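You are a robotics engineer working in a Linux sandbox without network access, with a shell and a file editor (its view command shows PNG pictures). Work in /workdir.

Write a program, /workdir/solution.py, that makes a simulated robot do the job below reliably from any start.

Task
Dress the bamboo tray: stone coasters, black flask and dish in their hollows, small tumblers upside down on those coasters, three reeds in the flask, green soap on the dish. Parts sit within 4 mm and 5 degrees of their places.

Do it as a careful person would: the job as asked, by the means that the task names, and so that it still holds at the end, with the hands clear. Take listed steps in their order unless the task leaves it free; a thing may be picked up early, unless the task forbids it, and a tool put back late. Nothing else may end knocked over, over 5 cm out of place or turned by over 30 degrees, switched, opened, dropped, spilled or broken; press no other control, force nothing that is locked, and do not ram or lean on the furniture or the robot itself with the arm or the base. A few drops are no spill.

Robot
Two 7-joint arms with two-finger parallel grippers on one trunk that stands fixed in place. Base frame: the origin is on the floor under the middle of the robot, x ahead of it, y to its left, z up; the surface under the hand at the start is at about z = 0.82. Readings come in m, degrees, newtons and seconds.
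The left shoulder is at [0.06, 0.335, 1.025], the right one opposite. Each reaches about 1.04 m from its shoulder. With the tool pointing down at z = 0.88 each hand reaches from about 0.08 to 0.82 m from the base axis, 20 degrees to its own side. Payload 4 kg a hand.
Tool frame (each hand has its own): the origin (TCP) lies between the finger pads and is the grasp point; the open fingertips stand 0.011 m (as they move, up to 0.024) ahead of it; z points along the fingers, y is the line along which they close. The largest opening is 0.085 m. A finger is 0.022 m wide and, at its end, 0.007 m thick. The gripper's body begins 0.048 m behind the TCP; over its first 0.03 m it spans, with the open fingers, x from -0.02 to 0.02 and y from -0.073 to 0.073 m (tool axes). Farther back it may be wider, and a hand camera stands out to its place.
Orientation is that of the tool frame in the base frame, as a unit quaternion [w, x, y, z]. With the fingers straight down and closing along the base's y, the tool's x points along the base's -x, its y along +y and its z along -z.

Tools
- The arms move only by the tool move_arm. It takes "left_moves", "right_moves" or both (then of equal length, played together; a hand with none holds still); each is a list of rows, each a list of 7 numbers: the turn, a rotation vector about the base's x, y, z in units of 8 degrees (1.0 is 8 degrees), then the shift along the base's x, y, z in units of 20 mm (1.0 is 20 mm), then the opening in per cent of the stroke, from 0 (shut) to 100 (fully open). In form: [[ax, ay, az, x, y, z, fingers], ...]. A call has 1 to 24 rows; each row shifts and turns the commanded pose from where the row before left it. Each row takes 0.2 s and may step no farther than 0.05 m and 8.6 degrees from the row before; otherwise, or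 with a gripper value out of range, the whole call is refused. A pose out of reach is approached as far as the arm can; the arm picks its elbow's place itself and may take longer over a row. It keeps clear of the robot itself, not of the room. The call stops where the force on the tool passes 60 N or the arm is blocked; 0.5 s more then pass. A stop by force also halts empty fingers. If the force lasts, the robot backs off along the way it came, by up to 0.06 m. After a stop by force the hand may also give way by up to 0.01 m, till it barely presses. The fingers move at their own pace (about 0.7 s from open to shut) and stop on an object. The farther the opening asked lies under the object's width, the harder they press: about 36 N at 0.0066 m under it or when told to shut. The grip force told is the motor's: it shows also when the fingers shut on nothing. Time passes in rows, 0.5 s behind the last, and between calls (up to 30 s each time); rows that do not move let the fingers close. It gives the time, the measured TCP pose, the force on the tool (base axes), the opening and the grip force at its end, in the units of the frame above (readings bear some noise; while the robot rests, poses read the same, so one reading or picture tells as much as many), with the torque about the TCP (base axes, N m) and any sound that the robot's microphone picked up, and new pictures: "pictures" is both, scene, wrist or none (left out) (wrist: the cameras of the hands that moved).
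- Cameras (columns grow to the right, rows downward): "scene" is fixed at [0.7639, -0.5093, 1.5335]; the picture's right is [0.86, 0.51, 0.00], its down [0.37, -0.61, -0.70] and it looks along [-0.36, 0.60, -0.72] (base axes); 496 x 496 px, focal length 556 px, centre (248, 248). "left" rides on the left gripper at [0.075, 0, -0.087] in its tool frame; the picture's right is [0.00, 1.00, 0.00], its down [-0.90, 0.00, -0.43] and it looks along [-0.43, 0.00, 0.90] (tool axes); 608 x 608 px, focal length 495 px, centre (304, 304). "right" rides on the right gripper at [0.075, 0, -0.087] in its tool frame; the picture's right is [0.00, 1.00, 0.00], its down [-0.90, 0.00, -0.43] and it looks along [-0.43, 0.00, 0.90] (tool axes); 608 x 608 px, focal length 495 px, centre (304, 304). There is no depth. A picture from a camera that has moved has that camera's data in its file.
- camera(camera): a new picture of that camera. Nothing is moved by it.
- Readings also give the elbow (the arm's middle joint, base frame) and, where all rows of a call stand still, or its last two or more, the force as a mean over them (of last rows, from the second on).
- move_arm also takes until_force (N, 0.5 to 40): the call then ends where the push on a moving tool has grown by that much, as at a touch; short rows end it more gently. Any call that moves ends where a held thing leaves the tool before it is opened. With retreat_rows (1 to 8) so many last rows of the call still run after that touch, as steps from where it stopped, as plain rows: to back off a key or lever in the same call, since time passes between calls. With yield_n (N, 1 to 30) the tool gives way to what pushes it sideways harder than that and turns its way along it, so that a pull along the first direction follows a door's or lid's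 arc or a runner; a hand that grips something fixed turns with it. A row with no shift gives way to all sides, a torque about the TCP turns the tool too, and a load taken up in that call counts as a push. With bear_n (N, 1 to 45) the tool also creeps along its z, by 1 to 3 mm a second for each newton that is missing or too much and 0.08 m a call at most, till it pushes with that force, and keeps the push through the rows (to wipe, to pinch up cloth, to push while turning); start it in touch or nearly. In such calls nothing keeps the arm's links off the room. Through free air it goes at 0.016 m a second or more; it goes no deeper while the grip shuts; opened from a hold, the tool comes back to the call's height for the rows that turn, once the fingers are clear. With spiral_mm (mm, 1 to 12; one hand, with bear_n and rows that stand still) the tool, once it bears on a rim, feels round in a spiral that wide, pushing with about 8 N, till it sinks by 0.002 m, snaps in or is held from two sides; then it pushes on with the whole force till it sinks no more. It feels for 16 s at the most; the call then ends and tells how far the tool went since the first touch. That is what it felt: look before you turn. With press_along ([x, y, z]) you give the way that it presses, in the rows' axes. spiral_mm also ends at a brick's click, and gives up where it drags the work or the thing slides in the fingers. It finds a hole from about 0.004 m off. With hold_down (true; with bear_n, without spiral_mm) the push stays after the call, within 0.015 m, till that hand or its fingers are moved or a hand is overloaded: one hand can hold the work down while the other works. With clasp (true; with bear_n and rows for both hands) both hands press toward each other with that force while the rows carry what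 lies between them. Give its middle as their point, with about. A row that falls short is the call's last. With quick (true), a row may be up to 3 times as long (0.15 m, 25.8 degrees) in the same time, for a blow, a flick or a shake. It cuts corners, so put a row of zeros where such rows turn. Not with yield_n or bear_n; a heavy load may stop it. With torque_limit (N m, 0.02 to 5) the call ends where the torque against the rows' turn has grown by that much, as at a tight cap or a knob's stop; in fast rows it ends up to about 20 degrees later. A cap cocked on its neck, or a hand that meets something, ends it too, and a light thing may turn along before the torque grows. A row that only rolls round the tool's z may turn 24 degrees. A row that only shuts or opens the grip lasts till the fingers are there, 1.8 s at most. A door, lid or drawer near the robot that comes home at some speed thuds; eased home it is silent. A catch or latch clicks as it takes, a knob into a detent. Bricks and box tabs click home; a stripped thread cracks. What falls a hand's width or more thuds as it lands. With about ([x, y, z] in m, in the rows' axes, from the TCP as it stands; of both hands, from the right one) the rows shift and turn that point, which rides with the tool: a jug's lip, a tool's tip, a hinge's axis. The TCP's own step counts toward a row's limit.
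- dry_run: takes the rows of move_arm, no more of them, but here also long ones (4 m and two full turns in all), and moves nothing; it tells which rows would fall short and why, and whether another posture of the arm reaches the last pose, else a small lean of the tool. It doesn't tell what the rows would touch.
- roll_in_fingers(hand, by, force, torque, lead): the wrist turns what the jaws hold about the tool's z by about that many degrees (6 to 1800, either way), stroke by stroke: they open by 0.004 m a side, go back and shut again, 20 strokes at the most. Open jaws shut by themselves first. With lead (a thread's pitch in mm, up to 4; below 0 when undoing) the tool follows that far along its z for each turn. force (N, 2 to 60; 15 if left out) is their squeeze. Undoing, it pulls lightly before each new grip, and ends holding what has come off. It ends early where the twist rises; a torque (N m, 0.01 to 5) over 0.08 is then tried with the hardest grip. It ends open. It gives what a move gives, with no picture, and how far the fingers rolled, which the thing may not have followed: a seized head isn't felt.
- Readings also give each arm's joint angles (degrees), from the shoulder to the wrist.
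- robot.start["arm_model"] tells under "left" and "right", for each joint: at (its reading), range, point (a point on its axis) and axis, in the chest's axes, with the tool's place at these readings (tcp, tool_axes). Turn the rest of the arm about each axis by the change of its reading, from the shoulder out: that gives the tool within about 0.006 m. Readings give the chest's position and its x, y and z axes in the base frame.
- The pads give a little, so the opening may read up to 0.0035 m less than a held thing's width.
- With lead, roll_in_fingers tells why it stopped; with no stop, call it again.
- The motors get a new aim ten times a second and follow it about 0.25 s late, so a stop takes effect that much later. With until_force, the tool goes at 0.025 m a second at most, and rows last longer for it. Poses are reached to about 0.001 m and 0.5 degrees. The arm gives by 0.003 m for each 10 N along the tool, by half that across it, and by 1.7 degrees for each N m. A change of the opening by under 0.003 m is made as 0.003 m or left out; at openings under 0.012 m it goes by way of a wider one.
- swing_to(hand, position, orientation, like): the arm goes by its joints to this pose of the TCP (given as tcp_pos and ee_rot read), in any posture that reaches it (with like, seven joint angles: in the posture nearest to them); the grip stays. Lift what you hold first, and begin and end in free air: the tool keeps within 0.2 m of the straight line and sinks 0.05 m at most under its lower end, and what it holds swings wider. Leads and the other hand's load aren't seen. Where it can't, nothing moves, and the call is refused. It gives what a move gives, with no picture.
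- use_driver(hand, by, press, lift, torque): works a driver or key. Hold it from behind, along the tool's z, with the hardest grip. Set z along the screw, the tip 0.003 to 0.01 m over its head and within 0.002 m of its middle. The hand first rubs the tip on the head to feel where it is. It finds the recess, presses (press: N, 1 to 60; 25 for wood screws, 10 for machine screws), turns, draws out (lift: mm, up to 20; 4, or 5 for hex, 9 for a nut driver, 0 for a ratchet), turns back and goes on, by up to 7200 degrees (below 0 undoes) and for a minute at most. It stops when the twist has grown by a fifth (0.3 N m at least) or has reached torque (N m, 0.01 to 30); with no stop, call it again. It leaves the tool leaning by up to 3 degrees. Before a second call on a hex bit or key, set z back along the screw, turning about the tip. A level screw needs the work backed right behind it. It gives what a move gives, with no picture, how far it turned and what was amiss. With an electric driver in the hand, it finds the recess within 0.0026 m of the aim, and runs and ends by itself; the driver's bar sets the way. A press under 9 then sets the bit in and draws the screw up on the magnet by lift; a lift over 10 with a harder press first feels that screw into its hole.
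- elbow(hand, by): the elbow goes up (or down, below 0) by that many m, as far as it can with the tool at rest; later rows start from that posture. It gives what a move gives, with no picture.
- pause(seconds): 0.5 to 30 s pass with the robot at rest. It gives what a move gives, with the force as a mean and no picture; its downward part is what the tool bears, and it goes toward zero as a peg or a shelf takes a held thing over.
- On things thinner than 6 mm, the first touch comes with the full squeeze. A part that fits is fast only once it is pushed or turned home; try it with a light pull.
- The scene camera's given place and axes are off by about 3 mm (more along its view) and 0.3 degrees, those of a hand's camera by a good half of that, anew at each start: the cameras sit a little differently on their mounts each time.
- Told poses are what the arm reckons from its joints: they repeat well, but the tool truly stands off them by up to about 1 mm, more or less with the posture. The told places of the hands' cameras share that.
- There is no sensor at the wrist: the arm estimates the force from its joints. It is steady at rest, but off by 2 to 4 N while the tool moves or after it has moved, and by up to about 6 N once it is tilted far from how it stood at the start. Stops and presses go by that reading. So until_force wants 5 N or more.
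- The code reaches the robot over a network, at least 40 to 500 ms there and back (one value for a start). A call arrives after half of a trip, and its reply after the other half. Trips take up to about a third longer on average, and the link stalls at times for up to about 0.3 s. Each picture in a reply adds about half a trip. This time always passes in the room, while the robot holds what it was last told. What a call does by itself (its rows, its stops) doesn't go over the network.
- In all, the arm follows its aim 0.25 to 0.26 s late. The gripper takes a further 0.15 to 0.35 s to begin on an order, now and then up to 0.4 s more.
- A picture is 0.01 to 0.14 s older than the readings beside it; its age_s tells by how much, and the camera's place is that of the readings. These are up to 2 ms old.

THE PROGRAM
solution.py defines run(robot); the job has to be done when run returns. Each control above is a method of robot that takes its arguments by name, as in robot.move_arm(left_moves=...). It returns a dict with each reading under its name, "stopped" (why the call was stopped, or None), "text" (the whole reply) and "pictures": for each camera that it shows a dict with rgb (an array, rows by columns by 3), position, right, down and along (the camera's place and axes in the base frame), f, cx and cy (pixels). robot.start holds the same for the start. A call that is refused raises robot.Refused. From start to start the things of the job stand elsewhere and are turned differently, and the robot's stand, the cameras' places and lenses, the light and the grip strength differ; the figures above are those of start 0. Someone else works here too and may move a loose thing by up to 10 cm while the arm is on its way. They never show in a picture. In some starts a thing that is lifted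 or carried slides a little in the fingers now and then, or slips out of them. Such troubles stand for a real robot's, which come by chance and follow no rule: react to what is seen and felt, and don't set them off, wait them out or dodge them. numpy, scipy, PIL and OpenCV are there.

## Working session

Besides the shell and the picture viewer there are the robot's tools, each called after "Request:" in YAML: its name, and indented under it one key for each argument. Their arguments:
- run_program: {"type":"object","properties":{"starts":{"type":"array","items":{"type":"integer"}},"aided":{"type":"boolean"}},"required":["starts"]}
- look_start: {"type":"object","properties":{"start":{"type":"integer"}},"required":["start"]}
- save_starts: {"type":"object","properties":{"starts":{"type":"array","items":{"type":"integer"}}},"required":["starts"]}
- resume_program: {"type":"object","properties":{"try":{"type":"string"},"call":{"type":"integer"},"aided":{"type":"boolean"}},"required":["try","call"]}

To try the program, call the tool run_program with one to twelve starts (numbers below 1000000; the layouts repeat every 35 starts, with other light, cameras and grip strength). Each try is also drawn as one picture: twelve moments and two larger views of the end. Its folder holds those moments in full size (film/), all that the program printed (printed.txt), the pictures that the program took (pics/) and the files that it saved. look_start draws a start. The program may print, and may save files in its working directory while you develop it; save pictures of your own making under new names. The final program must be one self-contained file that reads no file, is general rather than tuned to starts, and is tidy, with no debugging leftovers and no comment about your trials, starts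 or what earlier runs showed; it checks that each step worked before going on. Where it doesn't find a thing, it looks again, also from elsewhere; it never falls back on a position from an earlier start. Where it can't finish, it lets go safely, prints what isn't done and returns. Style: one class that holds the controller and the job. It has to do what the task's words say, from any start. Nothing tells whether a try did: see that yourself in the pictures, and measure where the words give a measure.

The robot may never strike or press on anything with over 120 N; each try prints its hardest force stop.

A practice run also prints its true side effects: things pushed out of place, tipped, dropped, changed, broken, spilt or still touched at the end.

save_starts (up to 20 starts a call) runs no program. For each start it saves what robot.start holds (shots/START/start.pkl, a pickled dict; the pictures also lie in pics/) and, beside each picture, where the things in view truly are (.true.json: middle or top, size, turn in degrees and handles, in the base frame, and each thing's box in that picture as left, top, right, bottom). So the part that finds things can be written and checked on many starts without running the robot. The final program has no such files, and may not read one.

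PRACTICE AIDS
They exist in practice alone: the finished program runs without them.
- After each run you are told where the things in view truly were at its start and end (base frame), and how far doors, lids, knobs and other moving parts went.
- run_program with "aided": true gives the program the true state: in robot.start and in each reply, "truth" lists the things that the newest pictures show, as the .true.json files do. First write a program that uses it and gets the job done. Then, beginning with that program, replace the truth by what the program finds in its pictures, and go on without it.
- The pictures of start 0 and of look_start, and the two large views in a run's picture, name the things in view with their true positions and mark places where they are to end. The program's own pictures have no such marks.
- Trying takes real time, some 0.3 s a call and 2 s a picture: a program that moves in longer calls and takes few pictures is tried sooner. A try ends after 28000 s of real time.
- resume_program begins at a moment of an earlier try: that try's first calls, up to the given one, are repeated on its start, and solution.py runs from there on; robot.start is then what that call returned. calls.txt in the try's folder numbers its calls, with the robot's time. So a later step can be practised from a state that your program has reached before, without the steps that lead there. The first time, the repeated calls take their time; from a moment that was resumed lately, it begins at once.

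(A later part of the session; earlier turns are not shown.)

View /tmp/chk/e277.png

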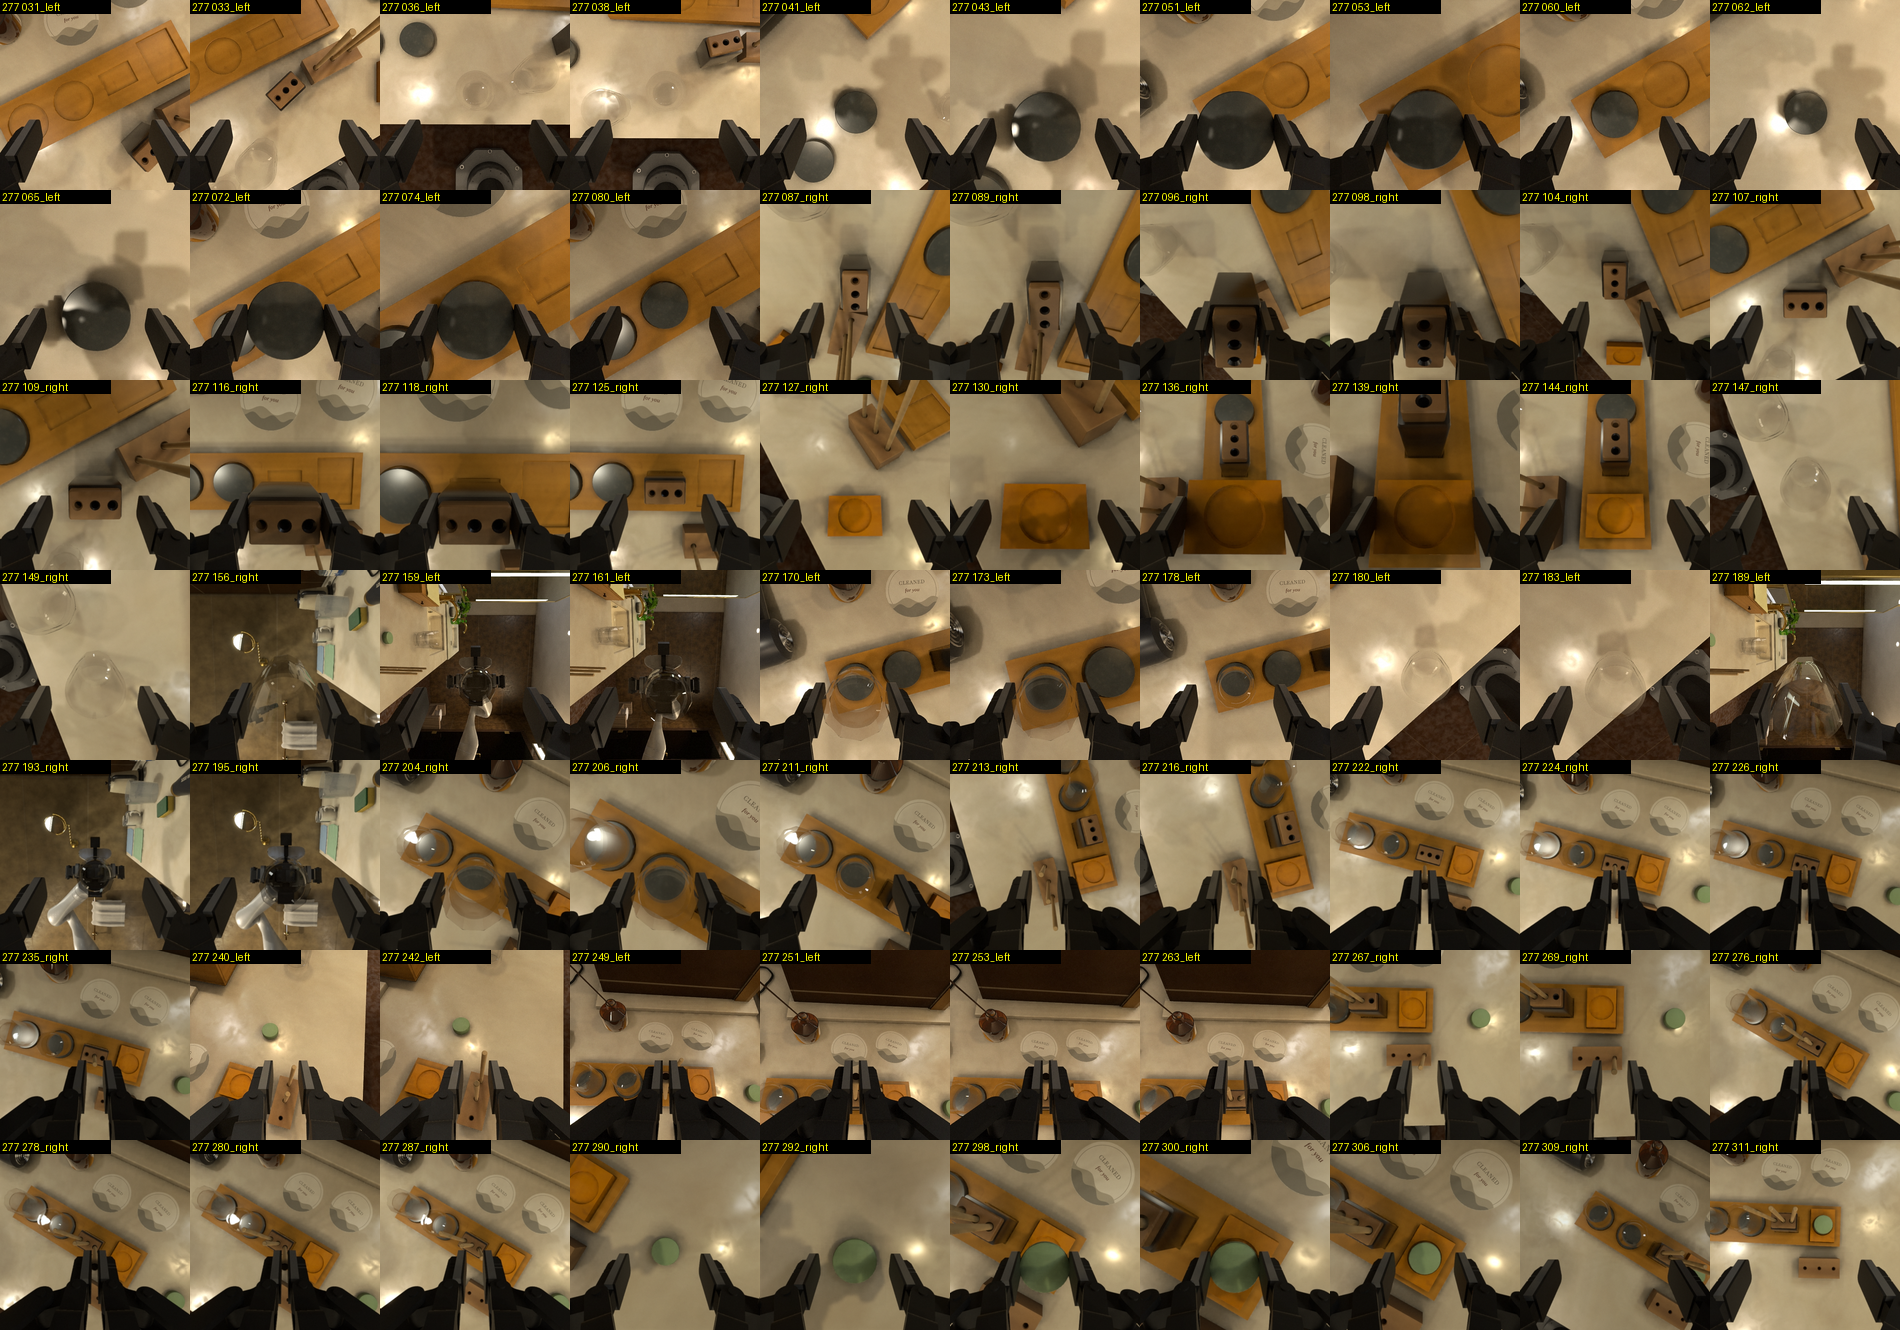

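View /tmp/chk/ends.png

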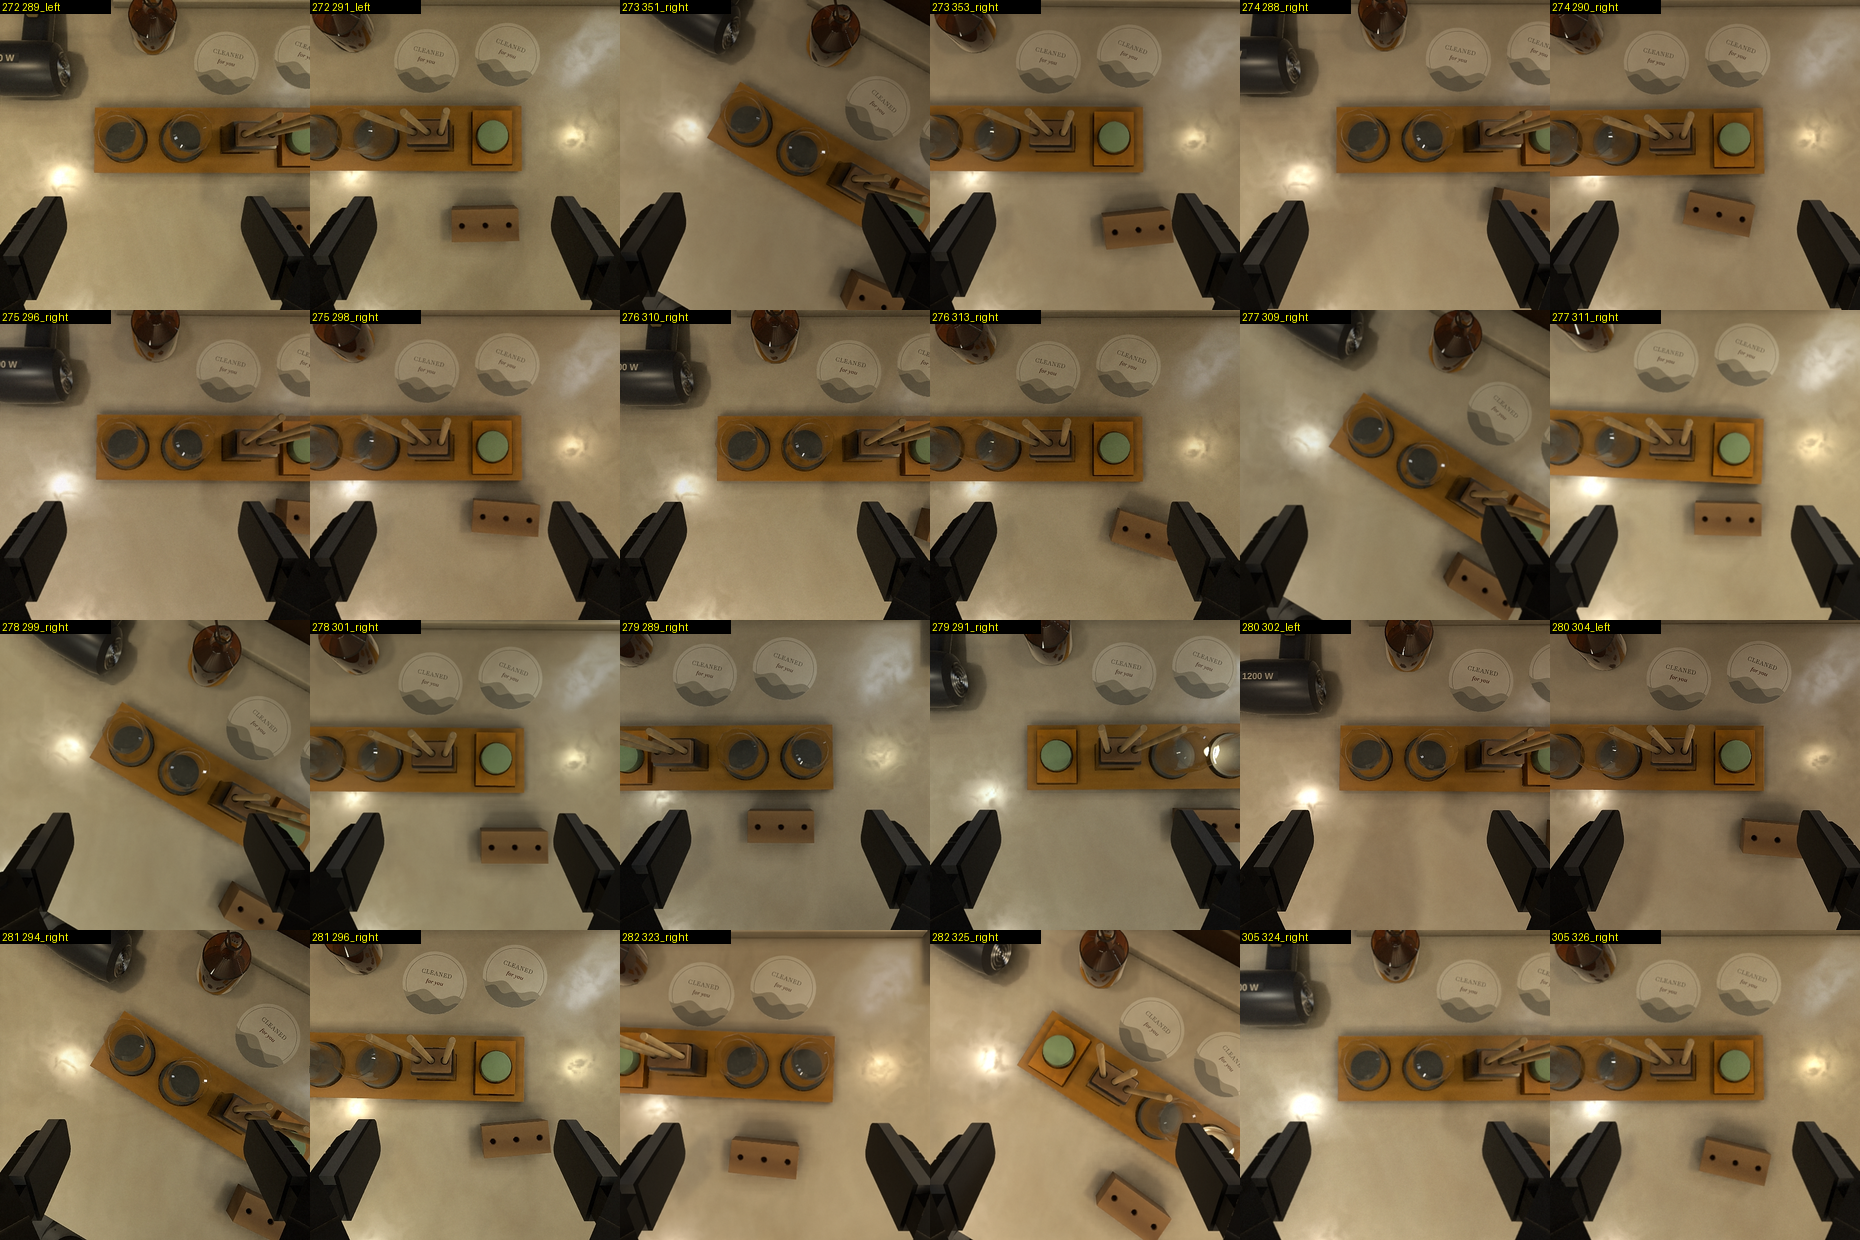

